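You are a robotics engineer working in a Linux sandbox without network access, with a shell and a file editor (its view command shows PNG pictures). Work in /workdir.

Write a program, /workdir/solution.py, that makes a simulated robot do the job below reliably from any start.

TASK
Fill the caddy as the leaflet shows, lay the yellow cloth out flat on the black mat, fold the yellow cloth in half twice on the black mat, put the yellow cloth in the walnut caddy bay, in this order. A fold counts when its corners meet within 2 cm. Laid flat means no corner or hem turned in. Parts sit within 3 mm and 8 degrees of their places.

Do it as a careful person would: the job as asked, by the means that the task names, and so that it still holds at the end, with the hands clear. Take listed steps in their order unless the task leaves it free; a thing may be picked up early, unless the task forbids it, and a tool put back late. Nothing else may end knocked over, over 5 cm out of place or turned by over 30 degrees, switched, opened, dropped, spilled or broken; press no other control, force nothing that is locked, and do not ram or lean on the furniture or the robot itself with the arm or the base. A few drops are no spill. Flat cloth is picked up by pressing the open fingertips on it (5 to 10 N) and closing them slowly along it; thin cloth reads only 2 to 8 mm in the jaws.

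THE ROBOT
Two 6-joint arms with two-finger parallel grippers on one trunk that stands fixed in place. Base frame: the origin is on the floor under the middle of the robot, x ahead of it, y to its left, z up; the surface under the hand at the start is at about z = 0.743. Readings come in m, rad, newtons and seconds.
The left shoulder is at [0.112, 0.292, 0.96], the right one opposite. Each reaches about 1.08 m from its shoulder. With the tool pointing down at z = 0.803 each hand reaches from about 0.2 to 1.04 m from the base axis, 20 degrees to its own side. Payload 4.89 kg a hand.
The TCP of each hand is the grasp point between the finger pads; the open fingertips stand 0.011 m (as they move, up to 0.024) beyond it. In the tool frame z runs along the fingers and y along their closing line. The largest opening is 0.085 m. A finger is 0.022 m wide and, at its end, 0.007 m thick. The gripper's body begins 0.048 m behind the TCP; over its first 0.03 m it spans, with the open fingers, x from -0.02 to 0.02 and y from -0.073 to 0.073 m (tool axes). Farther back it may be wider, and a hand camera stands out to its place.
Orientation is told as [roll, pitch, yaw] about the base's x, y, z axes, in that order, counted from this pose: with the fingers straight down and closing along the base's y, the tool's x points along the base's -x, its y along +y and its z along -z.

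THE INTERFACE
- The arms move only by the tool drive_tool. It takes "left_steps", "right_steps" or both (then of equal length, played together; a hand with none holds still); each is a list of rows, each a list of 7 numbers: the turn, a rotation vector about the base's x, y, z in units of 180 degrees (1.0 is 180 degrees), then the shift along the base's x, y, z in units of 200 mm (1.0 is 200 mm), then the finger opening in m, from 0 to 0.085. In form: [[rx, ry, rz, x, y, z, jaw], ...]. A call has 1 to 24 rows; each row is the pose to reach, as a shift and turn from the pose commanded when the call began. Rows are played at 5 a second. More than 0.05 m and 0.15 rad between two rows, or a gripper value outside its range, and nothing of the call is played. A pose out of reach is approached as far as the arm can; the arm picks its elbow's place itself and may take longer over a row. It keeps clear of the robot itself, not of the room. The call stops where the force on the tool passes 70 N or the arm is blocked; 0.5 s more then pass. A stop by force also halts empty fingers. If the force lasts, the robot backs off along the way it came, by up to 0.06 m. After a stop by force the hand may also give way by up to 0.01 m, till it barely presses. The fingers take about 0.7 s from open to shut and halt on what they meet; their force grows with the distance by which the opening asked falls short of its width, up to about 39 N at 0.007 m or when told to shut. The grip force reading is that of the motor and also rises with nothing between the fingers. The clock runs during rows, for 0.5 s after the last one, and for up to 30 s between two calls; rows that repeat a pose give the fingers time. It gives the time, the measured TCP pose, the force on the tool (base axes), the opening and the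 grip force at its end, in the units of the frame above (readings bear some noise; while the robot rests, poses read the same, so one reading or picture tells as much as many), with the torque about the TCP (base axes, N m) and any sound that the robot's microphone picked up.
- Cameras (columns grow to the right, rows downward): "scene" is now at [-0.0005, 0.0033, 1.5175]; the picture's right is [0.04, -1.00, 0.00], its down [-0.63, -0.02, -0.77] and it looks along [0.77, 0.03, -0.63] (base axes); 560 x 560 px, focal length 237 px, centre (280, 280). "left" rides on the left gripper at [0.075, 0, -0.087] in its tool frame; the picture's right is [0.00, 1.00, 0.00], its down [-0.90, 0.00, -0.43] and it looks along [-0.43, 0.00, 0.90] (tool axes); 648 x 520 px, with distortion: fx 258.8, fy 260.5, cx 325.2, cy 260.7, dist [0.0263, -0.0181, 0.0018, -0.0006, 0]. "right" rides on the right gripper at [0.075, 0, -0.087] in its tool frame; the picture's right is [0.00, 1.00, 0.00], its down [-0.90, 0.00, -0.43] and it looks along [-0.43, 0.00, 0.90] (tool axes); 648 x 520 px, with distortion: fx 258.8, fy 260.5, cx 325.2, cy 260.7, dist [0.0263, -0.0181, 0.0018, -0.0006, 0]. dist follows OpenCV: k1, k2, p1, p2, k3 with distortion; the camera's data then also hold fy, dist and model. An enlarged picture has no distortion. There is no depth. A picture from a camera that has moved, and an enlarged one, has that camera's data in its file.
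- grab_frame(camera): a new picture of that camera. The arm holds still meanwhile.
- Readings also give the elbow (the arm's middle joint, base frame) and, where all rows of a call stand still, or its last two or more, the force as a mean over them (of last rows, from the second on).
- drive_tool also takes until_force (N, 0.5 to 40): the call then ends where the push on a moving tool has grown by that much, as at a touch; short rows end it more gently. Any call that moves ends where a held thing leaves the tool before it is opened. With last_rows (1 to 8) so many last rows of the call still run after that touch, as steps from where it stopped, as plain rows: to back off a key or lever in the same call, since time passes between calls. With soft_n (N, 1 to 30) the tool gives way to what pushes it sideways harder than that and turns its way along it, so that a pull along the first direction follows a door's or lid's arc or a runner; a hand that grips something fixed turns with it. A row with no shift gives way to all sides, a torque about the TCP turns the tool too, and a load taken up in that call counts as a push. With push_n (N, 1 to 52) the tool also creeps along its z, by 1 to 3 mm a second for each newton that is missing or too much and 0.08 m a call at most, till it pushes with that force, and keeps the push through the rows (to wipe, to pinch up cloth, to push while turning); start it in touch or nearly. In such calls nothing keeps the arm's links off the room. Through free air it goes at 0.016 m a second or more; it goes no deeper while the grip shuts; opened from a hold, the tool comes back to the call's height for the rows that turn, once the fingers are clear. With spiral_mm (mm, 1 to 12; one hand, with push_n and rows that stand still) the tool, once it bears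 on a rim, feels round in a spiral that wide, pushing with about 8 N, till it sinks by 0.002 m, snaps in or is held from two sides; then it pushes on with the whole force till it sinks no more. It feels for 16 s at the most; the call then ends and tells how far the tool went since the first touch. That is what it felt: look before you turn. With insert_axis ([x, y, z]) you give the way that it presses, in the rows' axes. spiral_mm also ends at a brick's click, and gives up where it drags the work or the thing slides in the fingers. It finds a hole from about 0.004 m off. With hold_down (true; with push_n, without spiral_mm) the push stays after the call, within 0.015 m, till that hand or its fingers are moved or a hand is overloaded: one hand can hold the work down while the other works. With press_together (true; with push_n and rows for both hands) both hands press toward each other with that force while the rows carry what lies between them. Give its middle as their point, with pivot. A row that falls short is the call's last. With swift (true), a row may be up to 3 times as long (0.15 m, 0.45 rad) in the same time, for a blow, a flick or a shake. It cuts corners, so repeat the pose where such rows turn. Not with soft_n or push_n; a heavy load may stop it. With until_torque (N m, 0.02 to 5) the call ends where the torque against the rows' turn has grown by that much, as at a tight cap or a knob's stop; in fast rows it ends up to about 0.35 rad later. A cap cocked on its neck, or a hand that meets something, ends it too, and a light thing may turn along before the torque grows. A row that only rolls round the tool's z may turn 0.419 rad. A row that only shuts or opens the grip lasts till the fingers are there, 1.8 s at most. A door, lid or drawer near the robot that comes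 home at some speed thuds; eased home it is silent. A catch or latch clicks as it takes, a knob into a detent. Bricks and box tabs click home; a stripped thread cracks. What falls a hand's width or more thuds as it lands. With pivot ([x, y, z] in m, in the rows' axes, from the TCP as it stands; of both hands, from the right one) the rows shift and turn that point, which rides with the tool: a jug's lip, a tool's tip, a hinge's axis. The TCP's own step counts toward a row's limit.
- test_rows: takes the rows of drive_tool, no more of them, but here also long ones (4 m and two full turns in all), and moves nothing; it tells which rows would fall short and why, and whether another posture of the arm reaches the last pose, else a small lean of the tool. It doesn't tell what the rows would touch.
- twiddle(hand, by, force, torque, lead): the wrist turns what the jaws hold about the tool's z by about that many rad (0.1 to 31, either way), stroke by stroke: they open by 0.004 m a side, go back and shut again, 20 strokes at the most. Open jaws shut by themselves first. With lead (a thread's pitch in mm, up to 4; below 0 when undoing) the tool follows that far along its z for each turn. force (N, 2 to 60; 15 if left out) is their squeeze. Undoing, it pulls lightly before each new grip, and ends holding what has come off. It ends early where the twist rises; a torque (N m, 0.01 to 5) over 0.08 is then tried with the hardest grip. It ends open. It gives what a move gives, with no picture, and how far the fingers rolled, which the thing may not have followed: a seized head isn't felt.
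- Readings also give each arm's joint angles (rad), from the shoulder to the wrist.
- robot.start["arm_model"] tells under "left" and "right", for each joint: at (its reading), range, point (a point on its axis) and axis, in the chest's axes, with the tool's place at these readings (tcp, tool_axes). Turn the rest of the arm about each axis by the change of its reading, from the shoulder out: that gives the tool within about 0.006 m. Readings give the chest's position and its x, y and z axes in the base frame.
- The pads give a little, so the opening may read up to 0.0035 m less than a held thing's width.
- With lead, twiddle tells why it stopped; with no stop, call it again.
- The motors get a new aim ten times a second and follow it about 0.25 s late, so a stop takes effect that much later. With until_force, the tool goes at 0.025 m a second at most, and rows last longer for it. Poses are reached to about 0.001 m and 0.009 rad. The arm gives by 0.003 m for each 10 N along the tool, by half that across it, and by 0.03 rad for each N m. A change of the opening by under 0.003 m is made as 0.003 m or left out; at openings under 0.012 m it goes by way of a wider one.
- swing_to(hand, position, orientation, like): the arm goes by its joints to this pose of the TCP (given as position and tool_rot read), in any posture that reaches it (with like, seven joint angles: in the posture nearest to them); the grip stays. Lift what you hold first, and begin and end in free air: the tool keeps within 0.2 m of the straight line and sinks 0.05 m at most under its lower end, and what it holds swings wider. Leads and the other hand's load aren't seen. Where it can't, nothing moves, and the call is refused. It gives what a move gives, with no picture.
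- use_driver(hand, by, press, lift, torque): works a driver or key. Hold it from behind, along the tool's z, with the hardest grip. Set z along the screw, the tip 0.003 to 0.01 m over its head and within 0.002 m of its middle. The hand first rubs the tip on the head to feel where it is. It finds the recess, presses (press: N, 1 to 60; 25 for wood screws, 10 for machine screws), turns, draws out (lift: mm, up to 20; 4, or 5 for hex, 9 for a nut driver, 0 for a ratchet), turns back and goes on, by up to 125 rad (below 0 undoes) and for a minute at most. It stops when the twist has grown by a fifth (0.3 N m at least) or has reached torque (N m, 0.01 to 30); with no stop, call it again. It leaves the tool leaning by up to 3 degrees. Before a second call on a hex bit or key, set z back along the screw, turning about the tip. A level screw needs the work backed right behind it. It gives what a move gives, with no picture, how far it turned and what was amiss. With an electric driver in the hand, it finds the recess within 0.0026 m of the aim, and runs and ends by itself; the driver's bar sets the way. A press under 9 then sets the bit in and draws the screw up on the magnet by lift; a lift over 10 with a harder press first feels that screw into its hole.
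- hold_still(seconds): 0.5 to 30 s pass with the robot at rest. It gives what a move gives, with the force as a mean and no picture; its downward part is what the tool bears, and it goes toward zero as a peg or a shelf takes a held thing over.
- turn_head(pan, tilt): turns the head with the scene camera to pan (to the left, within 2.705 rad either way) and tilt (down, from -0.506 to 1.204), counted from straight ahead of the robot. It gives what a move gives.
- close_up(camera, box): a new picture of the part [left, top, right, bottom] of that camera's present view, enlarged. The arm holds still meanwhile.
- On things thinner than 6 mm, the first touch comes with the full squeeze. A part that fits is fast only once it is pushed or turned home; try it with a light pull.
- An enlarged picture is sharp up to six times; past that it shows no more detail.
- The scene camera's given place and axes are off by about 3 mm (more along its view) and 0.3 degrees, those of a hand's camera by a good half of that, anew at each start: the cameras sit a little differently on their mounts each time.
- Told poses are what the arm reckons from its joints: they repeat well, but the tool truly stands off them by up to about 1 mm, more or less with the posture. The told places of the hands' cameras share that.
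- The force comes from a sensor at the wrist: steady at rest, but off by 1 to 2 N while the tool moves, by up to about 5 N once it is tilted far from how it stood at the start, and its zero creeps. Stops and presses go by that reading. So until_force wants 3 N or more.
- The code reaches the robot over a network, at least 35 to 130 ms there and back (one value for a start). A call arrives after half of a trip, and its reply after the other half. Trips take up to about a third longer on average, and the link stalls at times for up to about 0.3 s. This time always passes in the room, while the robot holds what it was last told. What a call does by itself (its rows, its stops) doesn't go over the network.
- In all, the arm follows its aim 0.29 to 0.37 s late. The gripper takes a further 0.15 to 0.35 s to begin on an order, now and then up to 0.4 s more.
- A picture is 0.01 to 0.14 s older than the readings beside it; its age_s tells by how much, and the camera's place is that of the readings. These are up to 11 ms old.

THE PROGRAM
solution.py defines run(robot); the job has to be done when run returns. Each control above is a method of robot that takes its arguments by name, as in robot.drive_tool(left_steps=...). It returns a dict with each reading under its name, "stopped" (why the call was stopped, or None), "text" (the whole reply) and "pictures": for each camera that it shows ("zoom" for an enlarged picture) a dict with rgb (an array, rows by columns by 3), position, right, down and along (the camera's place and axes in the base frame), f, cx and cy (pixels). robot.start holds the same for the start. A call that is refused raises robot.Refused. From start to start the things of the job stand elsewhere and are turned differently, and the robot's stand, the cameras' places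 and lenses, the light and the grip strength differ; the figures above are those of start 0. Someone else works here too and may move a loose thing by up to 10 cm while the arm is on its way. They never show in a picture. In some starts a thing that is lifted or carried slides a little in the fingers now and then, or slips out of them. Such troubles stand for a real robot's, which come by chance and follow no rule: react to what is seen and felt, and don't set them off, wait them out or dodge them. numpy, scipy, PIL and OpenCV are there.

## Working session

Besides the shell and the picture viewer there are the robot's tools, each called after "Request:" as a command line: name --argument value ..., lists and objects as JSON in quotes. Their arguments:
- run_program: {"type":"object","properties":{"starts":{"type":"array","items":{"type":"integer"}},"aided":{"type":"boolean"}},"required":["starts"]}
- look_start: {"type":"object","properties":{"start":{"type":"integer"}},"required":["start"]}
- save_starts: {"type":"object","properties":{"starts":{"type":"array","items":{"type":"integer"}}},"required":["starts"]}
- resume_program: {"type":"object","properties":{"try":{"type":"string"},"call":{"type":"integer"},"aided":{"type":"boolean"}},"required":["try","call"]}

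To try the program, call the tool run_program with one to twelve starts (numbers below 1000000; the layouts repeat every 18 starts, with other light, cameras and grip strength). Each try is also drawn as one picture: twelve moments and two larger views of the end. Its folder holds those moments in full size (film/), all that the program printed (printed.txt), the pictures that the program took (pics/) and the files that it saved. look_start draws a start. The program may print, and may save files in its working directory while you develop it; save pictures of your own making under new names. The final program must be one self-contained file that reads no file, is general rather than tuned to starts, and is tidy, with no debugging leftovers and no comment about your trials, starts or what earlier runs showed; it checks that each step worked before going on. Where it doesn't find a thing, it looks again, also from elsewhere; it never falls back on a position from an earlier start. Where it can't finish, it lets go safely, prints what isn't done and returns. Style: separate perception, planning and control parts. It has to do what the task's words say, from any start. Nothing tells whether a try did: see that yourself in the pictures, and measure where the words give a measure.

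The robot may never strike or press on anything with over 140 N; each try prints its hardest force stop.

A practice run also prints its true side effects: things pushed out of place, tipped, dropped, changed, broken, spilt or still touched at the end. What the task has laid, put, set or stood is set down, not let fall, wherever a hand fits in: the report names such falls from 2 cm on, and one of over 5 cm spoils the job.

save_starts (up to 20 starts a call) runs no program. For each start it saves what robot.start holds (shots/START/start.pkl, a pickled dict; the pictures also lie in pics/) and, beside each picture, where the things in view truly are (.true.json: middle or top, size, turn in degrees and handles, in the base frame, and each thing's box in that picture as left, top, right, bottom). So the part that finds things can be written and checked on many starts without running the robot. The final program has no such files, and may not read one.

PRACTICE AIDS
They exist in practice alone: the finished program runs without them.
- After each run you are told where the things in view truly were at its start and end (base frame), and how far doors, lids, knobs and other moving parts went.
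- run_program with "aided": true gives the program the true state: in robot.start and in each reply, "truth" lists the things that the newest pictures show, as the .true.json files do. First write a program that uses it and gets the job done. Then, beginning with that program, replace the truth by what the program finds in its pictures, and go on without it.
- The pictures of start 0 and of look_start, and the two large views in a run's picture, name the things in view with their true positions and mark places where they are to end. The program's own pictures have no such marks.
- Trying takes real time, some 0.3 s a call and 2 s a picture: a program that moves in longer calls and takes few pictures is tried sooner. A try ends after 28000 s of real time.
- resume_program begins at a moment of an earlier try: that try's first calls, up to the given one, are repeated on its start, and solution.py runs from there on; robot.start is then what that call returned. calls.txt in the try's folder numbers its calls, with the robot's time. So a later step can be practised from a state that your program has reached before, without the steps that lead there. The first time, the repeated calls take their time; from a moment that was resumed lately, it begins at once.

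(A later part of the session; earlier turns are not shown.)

View /workdir/pics/m.png

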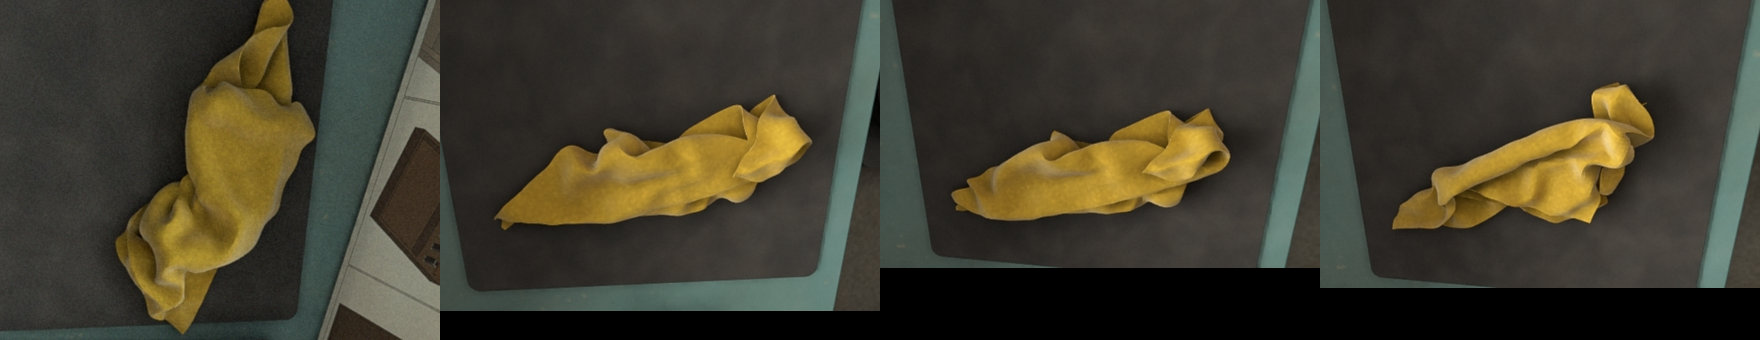

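```bash
cd /workdir; wc -l src/*.py; cat src/f_cloth.py
```

```text
   337 src/a_geometry.py
   105 src/b1_kit.py
   259 src/b2_see.py
   397 src/b3_parts.py
   310 src/b4_cloth.py
   223 src/b9_plan_parts.py
   295 src/b9z_plan_cloth.py
   171 src/b9zz_plan_fold.py
   156 src/c_control.py
   100 src/d_survey.py
   215 src/e_parts.py
   198 src/f_cloth.py
   118 src/g_fold.py
  2884 total


# =============================================================================
# The job, third stage: laying the cloth out flat
# =============================================================================

def gaze(rig, hand, spot, lean, distance):
    """The pose from which a hand's camera looks past its fingers at a spot on the mat."""
    axes = tool_axes(-OUTWARD[hand] * np.pi / 2, lean)
    eye = at_height(spot, MAT_Z) - distance * axes @ unit([-0.12, 0.0, 1.0])
    return Pose(eye - axes @ rig.mount[hand].p, axes)


def scan(rig, world, hand, spot, half=0.24, distance=0.46):
    """The relief of the cloth round a spot, from two pictures of a free hand's camera."""
    arm = rig.arm[hand]
    outward = heading(arm.azimuth(at_height(spot, MAT_Z)))
    for extra in np.arange(0.0, 0.9, 0.04):
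        poses = [gaze(rig, hand, spot, outward * extra + (side * 0.13, 0.0), distance) for side in (1, -1)]
        if arm.reaches(*poses) and all(rig.gap({hand: (pose, MAX_JAW)}) > 0.03 for pose in poses):
            break
    views = []
    for pose in sorted(poses, key=lambda pose: dist(pose.p, rig.aim[hand].p)):
        rig.move({hand: [risen(rig, hand, TRAVEL_Z), pose]}, jaw=MAX_JAW, speed=0.24, spin=0.72, settle=2)
        views.append(rig.zoom(hand, corners_of(spot[:2], (1.7 * half, 1.7 * half), MAT_Z)))
    return Relief(views, world.bench, spot, half)


def locate_cloth(rig, world):
    """The middle of the cloth as the scene camera sees it."""
    step_aside(rig, *HANDS)
    table = world.bench.mat.to_base(corners_of((0.1, 0.0), (0.7, 1.25), TABLE_Z))
    view = rig.zoom("scene", table)
    patch = largest_patch(cloth_mask(view) & silhouette(view, level_pose(0, 0, 0), [table], grow=15))
    if patch.sum() < 150:
        raise Unfinished("the cloth was not found")
    return view.on_plane(np.argwhere(patch)[:, ::-1], MAT_Z + 0.01).mean(0)[:2]


def has_cloth(rig, hand):
    return rig.width(hand) > 0.0007


def pinch_up(rig, holds):
    """Presses the open fingertips on the cloth and closes them along it. Returns whether all these hands got it."""
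    ways = {}
    for hold in holds:
        hand, rig.jaw[hold.hand] = hold.hand, hold.pinch.jaw
        over = rig.arm[hand].leaning(at_height(hold.pose.p, TRAVEL_Z - 0.03), *yaw_and_lean(hold.pose.axes), spare=0.003)
        ways[hand] = [risen(rig, hand, TRAVEL_Z - 0.03), over, hold.pose.raised(hold.pinch.top + 0.02)]
    if rig.move(ways) or rig.move({hold.hand: hold.pose.raised(0.008) for hold in holds}, speed=0.06):
        return False
    shares = (1, 1, 1, 1, 1, *np.linspace(1, 0, 7)[1:], 0, 0)
    rig.play({hold.hand: [(rig.aim[hold.hand], hold.pinch.jaw * share) for share in shares] for hold in holds}, push_n=7)
    note('pinch', w=[(h.hand, rig.width(h.hand), round((rig.pose(h.hand).p[2] - h.pose.p[2]) * 1000, 1), round(h.pinch.flaw, 1)) for h in holds])
    rig.move({hold.hand: rig.aim[hold.hand].raised(0.03) for hold in holds}, speed=0.1)
    return all(has_cloth(rig, hold.hand) for hold in holds)


def release(rig, *hands):
    """Lets the cloth go and lifts these hands clear."""
    rig.set_jaws(hands, PINCH_JAW, rows=3)
    rig.move({hand: risen(rig, hand, rig.aim[hand].p[2] + 0.07) for hand in hands}, speed=0.15)


def follow(rig, path, **options):
    return rig.move({hand: [poses[hand] for poses in path] for hand in path[0]}, **options)


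def drag_out(rig, world, hold):
    """Lets the cloth hang from one hand and draws it out over the mat, toward that hand's side."""
    hand, mat, arm = hold.hand, world.bench.mat, rig.arm[hold.hand]
    tail, head = (mat.to_base([x, y * OUTWARD[hand], 0.0])[:2] for x, y in ((0.05, -0.15), (-0.1, 0.2)))
    yaw = bearing(tail - head) + hold.twist
    start = over_fingertips(arm, at_height(fingertips(rig.aim[hand]), MAT_Z + 0.3), yaw_and_lean(rig.aim[hand].axes)[0])
    path = [over_fingertips(arm, at_height(tail + share * (head - tail), MAT_Z + z), yaw)
            for share, z in ((0.0, 0.42), (0.05, 0.38), (0.55, 0.19), (1.0, 0.07))]
    step_aside(rig, *(other for other in HANDS if other != hand))
    rig.move({hand: [start, path[0]]}, speed=0.22, settle=2)
    rig.move({hand: path[1:]}, speed=0.16)
    return tail + 0.3 * (head - tail)


def stretch(rig):
    """Draws the hands apart till the cloth between them is taut. Returns their span."""
    line = unit(rig.aim[LEFT].p - rig.aim[RIGHT].p) * (1, 1, 0)
    room_left = (CLOTH_SIDE * 1.42 - hands_span(rig)) / 2
    rig.move({hand: rig.aim[hand].shifted(line * OUTWARD[hand] * room_left) for hand in HANDS}, speed=0.025, until_force=3.5)
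    return hands_span(rig)


def hands_span(rig):
    return dist(*(fingertips(rig.pose(hand)) for hand in HANDS))


def lay(rig, world, plan):
    """Lifts the cloth by two holds, stretches it if it is slack, and draws it down over the mat. Returns the span held."""
    mat, arms, way = world.bench.mat, rig.arm, plan.way

    def taut():
        return stretch(rig) - 0.004 if plan.slack and all(has_cloth(rig, hand) for hand in HANDS) else hands_span(rig)

    def poses(x, z, lean=0.0):
        centre = mat.to_base([way * x, max(0.0, span / 2 - 0.16), 0.0])
        return pair_poses(arms, centre, np.pi / 2, span, MAT_Z + z, yaws, way * lean)

    follow(rig, raising_path(arms, rig.aim, mat.p, HANG_Z), speed=0.2)
    span = taut()
    yaws = {hand: trailing(hand, way, np.pi / 4 if span < CLOTH_SIDE else 1.2) + plan.holds[hand].twist for hand in HANDS}
    if plan.slack:
        span -= 0.01
        follow(rig, [poses(0.0, HANG_Z - MAT_Z)])
        span = taut()
    note('stretched', span=round(span, 3), w=[rig.width(h) for h in HANDS], way=way)
    follow(rig, [poses(-0.17, 0.27)], speed=0.15, settle=3)
    span += 0.003
    follow(rig, [poses(-0.15, 0.23), poses(-0.035, 0.125, 0.2), poses(0.078, 0.055, 0.5)], speed=0.12, settle=1)
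    follow(rig, [poses(0.074, 0.025, 0.5), poses(0.064, 0.011, 0.5)], speed=0.06, settle=1)
    return span


def stroke(rig, presses):
    """Presses the shut fingertips on the cloth and draws them along the mat."""
    ways = {hand: [risen(rig, hand, TRAVEL_Z - 0.03),
                   rig.arm[hand].leaning(at_height(press.pose.p, TRAVEL_Z - 0.05), *yaw_and_lean(press.pose.axes), spare=0.003),
                   press.pose.raised(press.top + 0.015)] for hand, press in presses.items()}
    if not (rig.move(ways, jaw=0.0) or rig.move({hand: press.pose.raised(0.005) for hand, press in presses.items()}, speed=0.06)):
        count = int(max(np.linalg.norm(press.shift) for press in presses.values()) / 0.005) + 2
        shares = (0, 0, 0, *np.linspace(0, 1, min(count, MAX_ROWS - 4)), 1)
        rig.play({hand: [(rig.aim[hand].shifted(press.shift * share), 0.0) for share in shares] for hand, press in presses.items()},
                 push_n=9, until_force=25)
    rig.move({hand: risen(rig, hand, MAT_Z + 0.12) for hand in presses})


def survey_cloth(rig, world, spot, hands=HANDS):
    """The cloth's relief, seen by the nearest of these hands: round a spot, or else wherever the cloth is found."""
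    for _ in range(3):
        viewer = min(hands, key=lambda hand: dist(rig.arm[hand].base[:2], spot))
        step_aside(rig, *(hand for hand in hands if hand != viewer))
        relief = scan(rig, world, viewer, spot)
        if relief.share < 0.03:
            spot = locate_cloth(rig, world)
        elif relief.is_cut_off and dist(relief.middle, spot) > 0.04:
            spot = relief.middle
        else:
            return relief
    raise Unfinished("the cloth could not be seen well")


def open_up(rig, world, relief, anchor, doubt):
    """One step from a heap toward an open cloth.

    Returns the hold that is kept, if any, where the cloth lies, and the way in which its edge last held faces.
    """
    free = [hand for hand in HANDS if anchor is None or hand != anchor.hand]
    anchor = anchor and replace(anchor, pose=rig.aim[anchor.hand], cost=0.0)
    plan, singles = plan_opening(rig.arm, relief, anchor, doubt, world.bench.mat, world.obstacles())
    chosen = [plan.holds[hand] for hand in free] if plan else [
        hold for hold in singles if rig.gap({hold.hand: (hold.pose, PINCH_JAW)}) > 0.015][:1]
    note(('pair' if plan.holds[LEFT].pinch.jaw < 0.05 else 'hem') if plan else 'kite', relief=relief, pinches=[hold.pinch for hold in chosen], cost=plan and round(plan.cost, 1))
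    step_aside(rig, *(hand for hand in free if hand not in [hold.hand for hold in chosen]))
    if not chosen or not pinch_up(rig, chosen):
        release(rig, *(free if chosen else HANDS))
        return anchor if chosen else None, relief.middle, doubt
    if plan:
        span = lay(rig, world, plan)
        keep = min(plan.holds.values(), key=lambda hold: hold.pinch.flaw) if span > CLOTH_SIDE else None
        release(rig, *(hand for hand in HANDS if keep is None or hand != keep.hand))
        return keep, world.bench.mat.p[:2], np.array([plan.way, 0.0])
    if anchor is not None:
        release(rig, anchor.hand)
    return chosen[0], drag_out(rig, world, chosen[0]), np.zeros(2)


def spread_out(rig, world, rounds=50):
    """Lays the cloth out flat on the mat. Returns its corners."""
    mat, obstacles = world.bench.mat, world.obstacles()
    anchor, spot, lack, doubt = None, locate_cloth(rig, world), np.inf, np.zeros(2)
    for _ in range(rounds):
        relief = survey_cloth(rig, world, spot, [hand for hand in HANDS if anchor is None or hand != anchor.hand])
        presses = None
        if anchor is None and relief.share > 0.55:
            square = fit_square(relief, doubt)
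            if is_flat(square, relief) and is_on_mat(square.corners, mat):
                note('flat', relief=relief, gaps=[int(g * 1000) for g in square.gaps.max(1)])
                return flat_corners(relief, square)
            if is_flat(square, relief):
                presses = plan_centring(rig.arm, relief, square, mat, obstacles)
            elif square.gaps.mean() < 0.9 * lack and square.gaps[:, 3:-3].max(1).min() < 0.012:
                presses = plan_stroke(rig.arm, relief, square, obstacles)
        if presses:
            note('stroke', relief=relief, gaps=[int(g * 1000) for g in square.gaps.max(1)], presses=presses)
            stroke(rig, presses)
            spot, lack = mat.p[:2], square.gaps.mean()
        else:
            anchor, spot, doubt = open_up(rig, world, relief, anchor, doubt)
            lack = np.inf
    raise Unfinished("the cloth could not be laid flat")
```

```bash
cd /workdir; cat src/b9z_plan_cloth.py; cat src/c_control.py
```

```text
# =============================================================================
# Planning: pinching and carrying the cloth
# =============================================================================

PINCH_JAW, WIDE_JAW = 0.042, 0.052
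TAIL = 0.015
HANG_Z = MAT_Z + CLOTH_SIDE - 0.01
FINGER_WIDTH, FINGER_THICKNESS = 0.022, 0.007


@dataclass
class Pinch:
    """Where to pinch the cloth up: the jaws close along closing, and the corner's diagonal runs along inward."""
    spot: np.ndarray
    closing: np.ndarray
    inward: np.ndarray
    ground: float
    top: float
    flaw: float
    jaw: float = PINCH_JAW


def footprints(spot, closing, jaw, margin):
    """Points under each of the two fingertips."""
    offsets = [[side * depth * closing + width * across(closing)
                for depth in (jaw / 2, jaw / 2 + FINGER_THICKNESS + margin)
                for width in (-FINGER_WIDTH / 2 - margin, 0.0, FINGER_WIDTH / 2 + margin)] for side in (-1, 1)]
    return np.asarray(spot)[..., None, None, :] + np.array(offsets)


def pinches_at(corner, relief, jaw=PINCH_JAW):
    """Pinches across either edge of a corner or along its diagonal, as near its tip as both fingertips are on cloth."""
    spots = Grid.around(corner.tip, 0.06, 0.0015).points(0.0)[..., :2].reshape(-1, 2)
    pinches = []
    for closing, penalty in ((across(corner.edges[0]), 0.0), (-across(corner.edges[1]), 0.0), (corner.inward, 1.0)):
        covered = relief.at(relief.mask, footprints(spots, closing, jaw, 0.0015)).min((1, 2)) > 0.5
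        if covered.any():
            depth = np.where(covered, np.linalg.norm(spots - corner.tip - closing * jaw / 2, axis=1), np.inf)
            spot = spots[np.argmin(depth)]
            under = footprints(spot, closing, jaw, 0.0)
            heights, grounds = relief.at(relief.height, under), relief.at(relief.ground, under)
            flaw = penalty + depth.min() / 0.02 + heights.mean(1).max() / 0.015 + np.ptp(grounds) / 0.002
            pinches.append(Pinch(spot, closing, corner.inward, grounds.max(), heights.max(), corner.flaw + flaw, jaw))
    return pinches


def pinches_across(hem, relief, jaw=WIDE_JAW):
    """A pinch across a hem near each of its ends, where the cloth lies low under both fingertips; or None."""
    pinches = []
    for end, along in zip(hem.ends, (hem.along, -hem.along)):
        insets = np.arange(0.008, 0.08, 0.001)
        spots = end + np.outer(insets, along) + hem.inward * (TAIL + (jaw + FINGER_THICKNESS) / 2)
        covered = relief.at(relief.mask, footprints(spots, hem.inward, jaw, 0.003)).min((1, 2)) > 0.5
        under = footprints(spots, hem.inward, jaw, 0.0)
        heights, grounds = relief.at(relief.height, under), relief.at(relief.ground, under)
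        flaws = np.where(covered, insets / 0.015 + np.maximum(heights.mean(2).max(1) - 0.005, 0) / 0.004, np.inf)
        best = np.argmin(flaws)
        if not covered[best]:
            return None
        diagonal = unit(hem.inward + along)
        pinches.append(Pinch(spots[best], hem.inward, diagonal, grounds[best].max(), heights[best].max(), flaws[best], jaw))
    return pinches


def fingertip_pose(arm, spot, z, yaw, jaw):
    """The pose with both fingertips down at a spot, leaning about the closing line as far as the reach asks."""
    side = heading(yaw) * np.sign(heading(yaw) @ heading(arm.azimuth(at_height(spot, z))))
    for lean in np.arange(0.0, 0.65, 0.05):
        axes = tool_axes(yaw, side * lean)
        pose = Pose(at_height(spot, z + FINGER_WIDTH / 2 * np.sin(lean)) - axes[:, 2] * fingertip_reach(jaw), axes)
        if arm.spare(pose) > 0.004 and arm.spare(pose.raised(0.04)) > 0.002:
            return pose
    return None


@dataclass
class Hold:
    """A hand's hold on the cloth: its pose at the pinch, and its yaw less the bearing of the corner's diagonal."""
    hand: str
    pinch: Pinch
    pose: Pose
    twist: float
    cost: float


@dataclass
class Lay:
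    """A plan to lay the cloth by two holds, ahead (way +1) or back (-1); slack where it has to be stretched first."""
    holds: dict
    way: int
    slack: bool
    cost: float


def holds_for(hand, arm, pinches, obstacles):
    """The ways in which a hand can make these pinches, the best first."""
    found = []
    for pinch, side in itertools.product(pinches, (-1, 1)):
        yaw = bearing(pinch.closing) + side * np.pi / 2
        pose = fingertip_pose(arm, pinch.spot, pinch.ground, yaw, pinch.jaw)
        if pose is not None and room(arm, hand_body(pinch.jaw), pose, obstacles) > 0.004:
            twist = yaw - bearing(pinch.inward)
            camera_inward = max(0.0, OUTWARD[hand] * np.sin(twist - OUTWARD[hand] * np.pi / 2))
            found.append(Hold(hand, pinch, pose, twist, pinch.flaw + 3 * strain(arm, pose) + 0.5 * camera_inward))
    return sorted(found, key=lambda hold: hold.cost)


def trailing(hand, way, spread=np.pi / 4):
    """The bearing of a held corner's diagonal while the cloth is laid toward way (+1: ahead, -1: back) by both hands."""
    return bearing([-way * np.cos(spread), -OUTWARD[hand] * np.sin(spread)])


def pair_poses(arms, centre, line, span, z, yaws, lean=0.0):
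    """Both hands a span apart with their fingertips at height z; line is the bearing from the right to the left one."""
    ahead = -across(heading(line))
    return {hand: over_fingertips(arms[hand], at_height(np.asarray(centre[:2]) + heading(line) * OUTWARD[hand] * span / 2, z),
                                  yaws[hand], ahead * lean) for hand in HANDS}


def over_fingertips(arm, tips, yaw, lean=(0.0, 0.0)):
    """The pose with the shut fingertips at this point, leaning away from the shoulder no more than the reach asks."""
    outward = heading(arm.azimuth(tips))
    frames = (tool_axes(yaw, lean + outward * extra) for extra in np.arange(0.0, 1.2, 0.04))
    poses = [Pose(tips - axes[:, 2] * fingertip_reach(0.0), axes) for axes in frames]
    return next((pose for pose in poses if arm.spare(pose) > 0.006), max(poses, key=arm.spare))


def fingertips(pose):
    return pose.to_base([0.0, 0.0, fingertip_reach(0.0)])


def raising_path(arms, poses, centre, z):
    """Brings two hands from these poses up and side by side, without pulling the cloth between them."""
    left, right = (fingertips(poses[hand])[:2] for hand in HANDS)
    line, span = bearing(left - right), dist(left, right)
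    yaws = {hand: arms[hand].angles(poses[hand])[0] for hand in HANDS}
    swing = wrap(np.pi / 2 - line)
    return [pair_poses(arms, (left + right) / 2 * (1 - share) + centre[:2] * share, line + swing * share, span - 0.003,
                       MAT_Z + 0.06 + (z - MAT_Z - 0.06) * height, {hand: yaws[hand] + swing * share for hand in HANDS})
            for share, height in ((0.0, 0.0), (0.15, 0.35), (0.4, 0.65), (0.7, 0.9), (1.0, 1.0))]


def path_is_clear(arms, path, obstacles):
    """Whether both hands can follow a path of pose pairs, clear of the things and each other, and without unwinding."""
    for before, poses in zip(path[:1] + path, path):
        if capsule_gap(*(arms[hand].capsules(poses[hand], 0.0) for hand in HANDS)) < ARM_GAP + 0.004:
            return False
        for hand, arm in arms.items():
            unwinds = abs(arm.angles(poses[hand])[0] - arm.angles(before[hand])[0]) > np.pi
            if unwinds or room(arm, hand_body(0.0), poses[hand], obstacles) < 0.004:
                return False
    return True


def first_clear(arms, plans, mat, obstacles):
    """The cheapest of these lays for which both hands have room all the way; or None."""
    for plan in sorted(plans, key=lambda plan: plan.cost)[:60]:
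        poses = {hand: hold.pose for hand, hold in plan.holds.items()}
        if capsule_gap(*(arms[hand].capsules(hold.pose, hold.pinch.jaw) for hand, hold in plan.holds.items())) > ARM_GAP + 0.004:
            yaws = {hand: trailing(hand, plan.way) + hold.twist for hand, hold in plan.holds.items()}
            path = [poses, *raising_path(arms, poses, mat.p, HANG_Z), pair_poses(arms, mat.p, np.pi / 2, 0.24, HANG_Z, yaws)]
            if path_is_clear(arms, path, obstacles):
                return plan
    return None


def plan_corner_lay(arms, options, is_open, mat, obstacles):
    """The best lay by two of the holds in {hand: [Hold]}; or None."""
    plans = []
    for left, right, way in itertools.product(options[LEFT], options[RIGHT], (-1, 1)):
        line = fingertips(left.pose)[:2] - fingertips(right.pose)[:2]
        span, swing = np.linalg.norm(line), wrap(np.pi / 2 - bearing(line))
        if span < 0.1 or abs(swing) > 1.9:
            continue
        turns = [wrap(trailing(hold.hand, way) + hold.twist - yaw_and_lean(hold.pose.axes)[0] - swing) for hold in (left, right)]
        cost = left.cost + right.cost + 0.8 * abs(swing) + 1.2 * np.abs(turns).sum() + 60 * max(0.0, span - 0.27)
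        if is_open:
            cost += 30 * max(0.0, 0.22 - span) + 1.5 * sum(abs(hold.pinch.closing @ unit(line)) for hold in (left, right))
        plans.append(Lay({LEFT: left, RIGHT: right}, way, True, cost))
    return first_clear(arms, plans, mat, obstacles)


def plan_hem_lay(arms, relief, doubt, mat, obstacles):
    """The best lay by the ends of a hem, rather not the one that faces along doubt; or None."""
    plans = []
    for hem, way in itertools.product(find_hems(relief), (-1, 1)):
        pinches = pinches_across(hem, relief)
        swing = wrap(bearing([-way, 0.0]) - bearing(hem.inward))
        if pinches is None or abs(swing) > 1.9:
            continue
        holds = {}
        for hand, pinch in zip(HANDS, pinches[::-way]):
            yaw = -OUTWARD[hand] * np.pi / 2 - swing
            pose = fingertip_pose(arms[hand], pinch.spot, pinch.ground, yaw, pinch.jaw)
            if pose is not None and room(arms[hand], hand_body(pinch.jaw), pose, obstacles) > 0.004:
                cost = pinch.flaw + 2 * np.hypot(*yaw_and_lean(pose.axes)[1])
                holds[hand] = Hold(hand, pinch, pose, yaw - bearing(pinch.inward), cost)
        if len(holds) == 2 and dist(*(pinch.spot for pinch in pinches)) > 0.14:
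            cost = sum(hold.cost for hold in holds.values()) + abs(CLOTH_SIDE - hem.length) / 0.01 + 4 * max(0.0, 1 - hem.share)
            cost += abs(swing) + 2 * max(0.0, -hem.inward @ doubt)
            plans.append(Lay(holds, way, hem.length < CLOTH_SIDE - 0.02, cost))
    return first_clear(arms, plans, mat, obstacles)


def plan_opening(arms, relief, anchor, doubt, mat, obstacles):
    """The next step toward an open cloth: a lay, or else None and the single holds that could draw it out.

    anchor is a hold that a hand has already, if any.
    """
    is_open = anchor is None and relief.share > 0.42
    by_hem = plan_hem_lay(arms, relief, doubt, mat, obstacles) if is_open else None
    if by_hem and by_hem.cost < 7.0:
        return by_hem, []
    corners = [corner for corner in find_corners(relief) if anchor is None or dist(corner.tip, anchor.pose.p[:2]) > 0.15]
    pinches = [pinch for corner in corners[:5] for pinch in pinches_at(corner, relief)]
    singles = {hand: holds_for(hand, arms[hand], pinches, obstacles) for hand in HANDS if anchor is None or hand != anchor.hand}
    options = {hand: [hold for hold in found if hold.pinch.flaw < 5.0 or anchor or is_open] for hand, found in singles.items()}
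    if anchor is not None:
        options[anchor.hand] = [anchor] if anchor.pinch.flaw < 5.0 else []
    plan = plan_corner_lay(arms, options, is_open, mat, obstacles) or by_hem
    return plan, sorted(itertools.chain(*singles.values()), key=lambda hold: hold.cost)


@dataclass
class Press:
    """Shut fingertips pressed on the cloth at a pose, over cloth this high, and drawn along by a shift."""
    pose: Pose
    top: float
    shift: np.ndarray
    cost: float


def press_near(arm, relief, point, shift, obstacles):
    """The best way for a hand to press on the cloth just inside its edge near a point, and draw it by a shift; or None."""
    spots, way = Grid.around(point, 0.045, 0.002).points(0.0)[..., :2].reshape(-1, 2), unit(shift)
    under = footprints(spots, way, 0.0, 0.001)
    bites = relief.at(relief.mask, spots[:, None] + np.outer(np.arange(0.001, 0.06, 0.002), way)).sum(1) * 0.002
    tops = relief.at(cv2.dilate(relief.height, disc(2)), under).max((1, 2))
    costs = np.abs(bites - 0.013) / 0.008 + np.linalg.norm(spots - point, axis=1) / 0.02 + tops / 0.012
    costs[relief.at(relief.mask, under).min((1, 2)) < 0.5] = np.inf
    best = np.argmin(costs)
    presses = []
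    for yaw in bearing(shift) + np.arange(4) * np.pi / 2:
        ends = [fingertip_pose(arm, spots[best] + share * shift, relief.at(relief.ground, spots[best]), yaw, 0.0) for share in (0, 1)]
        if all(ends) and np.isfinite(costs[best]):
            share = int(strain(arm, ends[1]) > strain(arm, ends[0]))
            pose = ends[share].shifted(-share * at_height(shift, 0))
            if all(room(arm, hand_body(0.0), pose.shifted(at_height(shift, 0) * k), obstacles) > 0.004 for k in (0, 1)):
                facing = abs(np.cos(yaw - bearing(shift))) + 0.3 * np.sin(yaw) * np.sign(arm.base[1])
                presses.append(Press(pose, tops[best], at_height(shift, 0), costs[best] + 3 * strain(arm, pose) + 0.3 * facing))
    return min(presses, key=lambda press: press.cost, default=None)


def plan_presses(arms, relief, choices, obstacles):
    """The best way for both hands to make one of these choices, each a cost and two (point, shift) pairs; or None."""
    plans = []
    for (cost, *jobs), hands in itertools.product(choices, (HANDS, HANDS[::-1])):
        presses = {hand: press_near(arms[hand], relief, *job, obstacles) for hand, job in zip(hands, jobs)}
        if all(presses.values()) and all(
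                capsule_gap(*(arms[hand].capsules(press.pose.shifted(press.shift * share), 0.0) for hand, press in presses.items())) > 0.02
                for share in (0, 1)):
            plans.append((cost + sum(press.cost for press in presses.values()), presses))
    return min(plans, key=lambda plan: plan[0], default=(0, None))[1]


def plan_stroke(arms, relief, square, obstacles):
    """Presses that draw out the side of the cloth that falls shortest, or one place of it against a hold."""
    side = np.argmax(np.sort(square.gaps, axis=1)[:, 14:].mean(1))
    ends, outward = [side, (side + 1) % 4], square.outward(side)
    lacks = square.corners - square.tips
    middle = square.gaps[side, 10:31].max()
    if min(lacks[ends] @ outward) > 0.015:
        jobs = [(square.tips[k], lacks[k] + 0.012 * outward + 0.004 * unit(square.corners[k] - square.pose.p[:2])) for k in ends]
        presses = plan_presses(arms, relief, [(0.0, *jobs)], obstacles)
        if presses:
            return presses
    worst = np.argmax(np.linalg.norm(lacks, axis=1))
    point, lack = square.tips[worst], lacks[worst]
    if middle > np.linalg.norm(lack):
        goal = np.linspace(*square.corners[ends], 41)[10 + np.argmax(square.gaps[side, 10:31])]
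        point, lack = goal - outward * middle, outward * middle
    holds = (square.tips + np.roll(square.tips, 1, 0)) / 2
    choices = [(8 * (1 + unit(hold - point) @ unit(lack)), (point, lack + 0.006 * unit(lack)), (hold, 0.001 * unit(hold - point)))
               for hold in (*square.tips, *holds) if unit(hold - point) @ unit(lack) < -0.5 and dist(hold, point) > 0.18]
    return plan_presses(arms, relief, choices, obstacles)


def plan_centring(arms, relief, square, mat, obstacles):
    """Presses that draw the flat cloth to the middle of the mat by its two leading corners."""
    shift = mat.p[:2] - square.pose.p[:2]
    choices = [(-8 * square.outward(side) @ unit(shift), *((square.tips[k], shift) for k in (side, (side + 1) % 4)))
               for side in range(4) if square.outward(side) @ unit(shift) > 0.3]
    return plan_presses(arms, relief, choices, obstacles)


# =============================================================================
# Control: moves, grips and pictures
# =============================================================================

ROW_TIME = 0.2
MAX_ROWS = 24
ARM_GAP = 0.008


class Rig:
    """The robot's controls in terms of absolute poses."""

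    def __init__(self, robot):
        self.robot = robot
        self.reading = robot.start
        chest = np.array(self.reading["chest position"])
        self.arm = {hand: ArmModel(robot.start["arm_model"][hand], chest) for hand in HANDS}
        self.aim = {hand: self.pose(hand) for hand in HANDS}
        self.jaw = {hand: min(self.width(hand), MAX_JAW) for hand in HANDS}
        self.lens = {camera: View(picture, camera) for camera, picture in robot.start["pictures"].items()}
        self.mount = {hand: self.pose(hand).inverse() @ self.lens[hand].pose for hand in HANDS}
        self.errors = {}
        self.gains = {camera: grey_gain(self.lens["scene"].rgb) for camera in self.lens}

    def pose(self, hand):
        axes = Rotation.from_euler("xyz", self.reading[hand + "_tool_rot"]).as_matrix() @ FINGERS_DOWN
        return Pose(np.array(self.reading[hand + "_position"], float), axes)

    def width(self, hand):
        return self.reading[hand + "_width"]

    def force(self, hand):
        return np.array(self.reading[hand + "_wrist_force"], float)

    def rest(self, seconds=0.5):
        self.reading = self.robot.hold_still(seconds=seconds)

    def play(self, rows, least_gap=ARM_GAP, **options):
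        """Plays {hand: [(pose, jaw), ...]}. Returns why it was stopped, or None."""
        if self.crowding(rows, least_gap):
            return "the arms would meet"
        first, count = 0, len(next(iter(rows.values())))
        while first < count:
            part = {hand: path[first:first + MAX_ROWS] for hand, path in rows.items()}
            empty = [hand for hand in HANDS if self.width(hand) < self.jaw[hand] + 0.0007]
            steps = {hand + "_steps": [self._row(hand, *row) for row in path] for hand, path in part.items()}
            self.reading = self.robot.drive_tool(**steps, **options)
            stopped = self.reading["stopped"]
            short = False
            for hand, path in part.items():
                aim, self.jaw[hand] = path[-1]
                miss = dist(aim.p, self.pose(hand).p)
                short |= miss > 0.015 and "push_n" not in options
                self.aim[hand] = self.pose(hand) if stopped or miss > 0.004 or "push_n" in options else aim
            let_go = re.search(r"row (\d+) \((\w+) hand\): the held thing left", stopped or "")
            if let_go and let_go[2] in empty:
                first += max(1, int(let_go[1]) - 1)
            elif stopped or short:
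                return stopped or "the arm fell short"
            else:
                first += MAX_ROWS
        return None

    def gap(self, row):
        """The gap between the arms with the hands of {hand: (pose, jaw)} there and any other where it is."""
        return capsule_gap(*(self.arm[hand].capsules(*row.get(hand, (self.aim[hand], self.jaw[hand]))) for hand in HANDS))

    def crowding(self, rows, least_gap):
        """Whether these rows bring the arms too near each other."""
        least = min(least_gap, self.gap({}) - 0.003)
        return any(self.gap(dict(zip(rows, row))) < least for row in zip(*rows.values()))

    def _row(self, hand, pose, jaw):
        origin = self.aim[hand]
        rotvec = Rotation.from_matrix(pose.axes @ origin.axes.T).as_rotvec()
        return [float(x) for x in (*rotvec / np.pi, *(pose.p - origin.p) / 0.2, np.clip(jaw, 0.0, MAX_JAW))]

    def rows_through(self, ways, speed, spin):
        """Rows that lead each hand through its poses; the hands pass their n-th poses together."""
        rows = {hand: [self.aim[hand]] for hand in ways}
        for stage in zip(*ways.values()):
            legs = [(self.arm[hand], rows[hand][-1], goal) for hand, goal in zip(ways, stage)]
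            seconds = max(max(dist(a.p, b.p) / speed, arm.turning(a, b) / spin) for arm, a, b in legs)
            for hand, (arm, a, b) in zip(ways, legs):
                rows[hand] += arm.between(a, b, max(1, int(np.ceil(seconds / ROW_TIME - 1e-6))))
        return {hand: path[1:] for hand, path in rows.items()}

    def move(self, ways, jaw=None, speed=0.22, spin=0.65, settle=0, **options):
        """Moves {hand: pose or list of poses}. Returns why it was stopped, or None."""
        ways = {hand: way if isinstance(way, list) else [way] for hand, way in ways.items()}
        rows = self.rows_through(ways, speed, spin)
        jaws = {hand: self.jaw[hand] if jaw is None else jaw for hand in ways}
        return self.play({hand: [(pose, jaws[hand]) for pose in path + path[-1:] * settle]
                          for hand, path in rows.items()}, **options)

    def perform(self, step):
        """Plays a step of a script. Returns why it was stopped, or None."""
        paths = self.rows_through(step.ways, step.speed, 0.65)
        shutting = any(jaw < self.jaw[hand] for hand, jaw in step.jaws.items())
        rows = {}
        for hand in step.ways | step.jaws:
            path = paths.get(hand, [self.aim[hand]] * len(next(iter(paths.values()), [])))
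            path = self.arm[hand].between(self.aim[hand], path[-1], 4) if shutting else path
            jaw = step.jaws.get(hand, self.jaw[hand])
            jaws = np.linspace(max(jaw, self.jaw[hand]), jaw, len(path) + 1)[1:]
            rows[hand] = list(zip(path, jaws)) + [(path[-1] if path else self.aim[hand], jaw)] * step.settle
        return self.play(rows, least_gap=0.001)

    def can_follow(self, stages):
        """Whether the robot finds these {hand: (pose, jaw)} in reach and clear of its own body."""
        picks = np.unique(np.linspace(0, len(stages) - 1, MAX_ROWS).round().astype(int))
        steps = {hand + "_steps": [self._row(hand, *stages[n][hand]) for n in picks] for hand in HANDS}
        return "fall short" not in self.robot.test_rows(**steps)["text"]

    def trim(self, hand, pose, tolerance=0.0004):
        """Takes out what is left between the measured pose and this one."""
        for _ in range(3):
            if dist(self.pose(hand).p, pose.p) < tolerance:
                break
            self.aim[hand] = self.pose(hand)
            self.move({hand: pose}, settle=1)

    def set_jaws(self, hands, jaw, rows=2):
        return self.play({hand: [(self.aim[hand], jaw)] * rows for hand in hands})

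    def _view(self, picture, camera):
        view = View(picture, camera).corrected(self.errors)
        view.gain = self.gains[camera]
        if camera in HANDS:
            view.hidden = own_hand_mask(view, self.pose(camera), self.width(camera))
        return view

    def look(self, camera):
        return self._view(self.robot.grab_frame(camera=camera)["pictures"][camera], camera)

    def lens_at(self, camera, tool=None):
        """The camera's whole view as it stands, or as it would with its hand at this pose."""
        lens = copy.copy(self.lens[camera])
        if camera in HANDS:
            lens.pose = (tool or self.pose(camera)) @ self.mount[camera]
        return lens.corrected(self.errors)

    def zoom(self, camera, points, margin=0.0):
        """An enlarged picture that holds these points of the base frame, as far as the camera sees them."""
        lens = self.lens_at(camera)
        pixels = np.clip(lens.project(points).reshape(-1, 2), 0, lens.size)
        half = np.max((np.ptp(pixels, axis=0) / 2 + margin) / lens.size).clip(1 / 12, 0.45) * lens.size
        centre = np.clip((pixels.min(0) + pixels.max(0)) / 2, half, lens.size - half)
        box = [int(n) for n in (*centre - half, *centre + half)]
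        return self._view(self.robot.close_up(camera=camera, box=box)["pictures"]["zoom"], camera)

    def turn_head(self, pan, tilt):
        self.reading = self.robot.turn_head(pan=pan, tilt=tilt)
        self.lens["scene"] = View(self.robot.grab_frame(camera="scene")["pictures"]["scene"], "scene")
```

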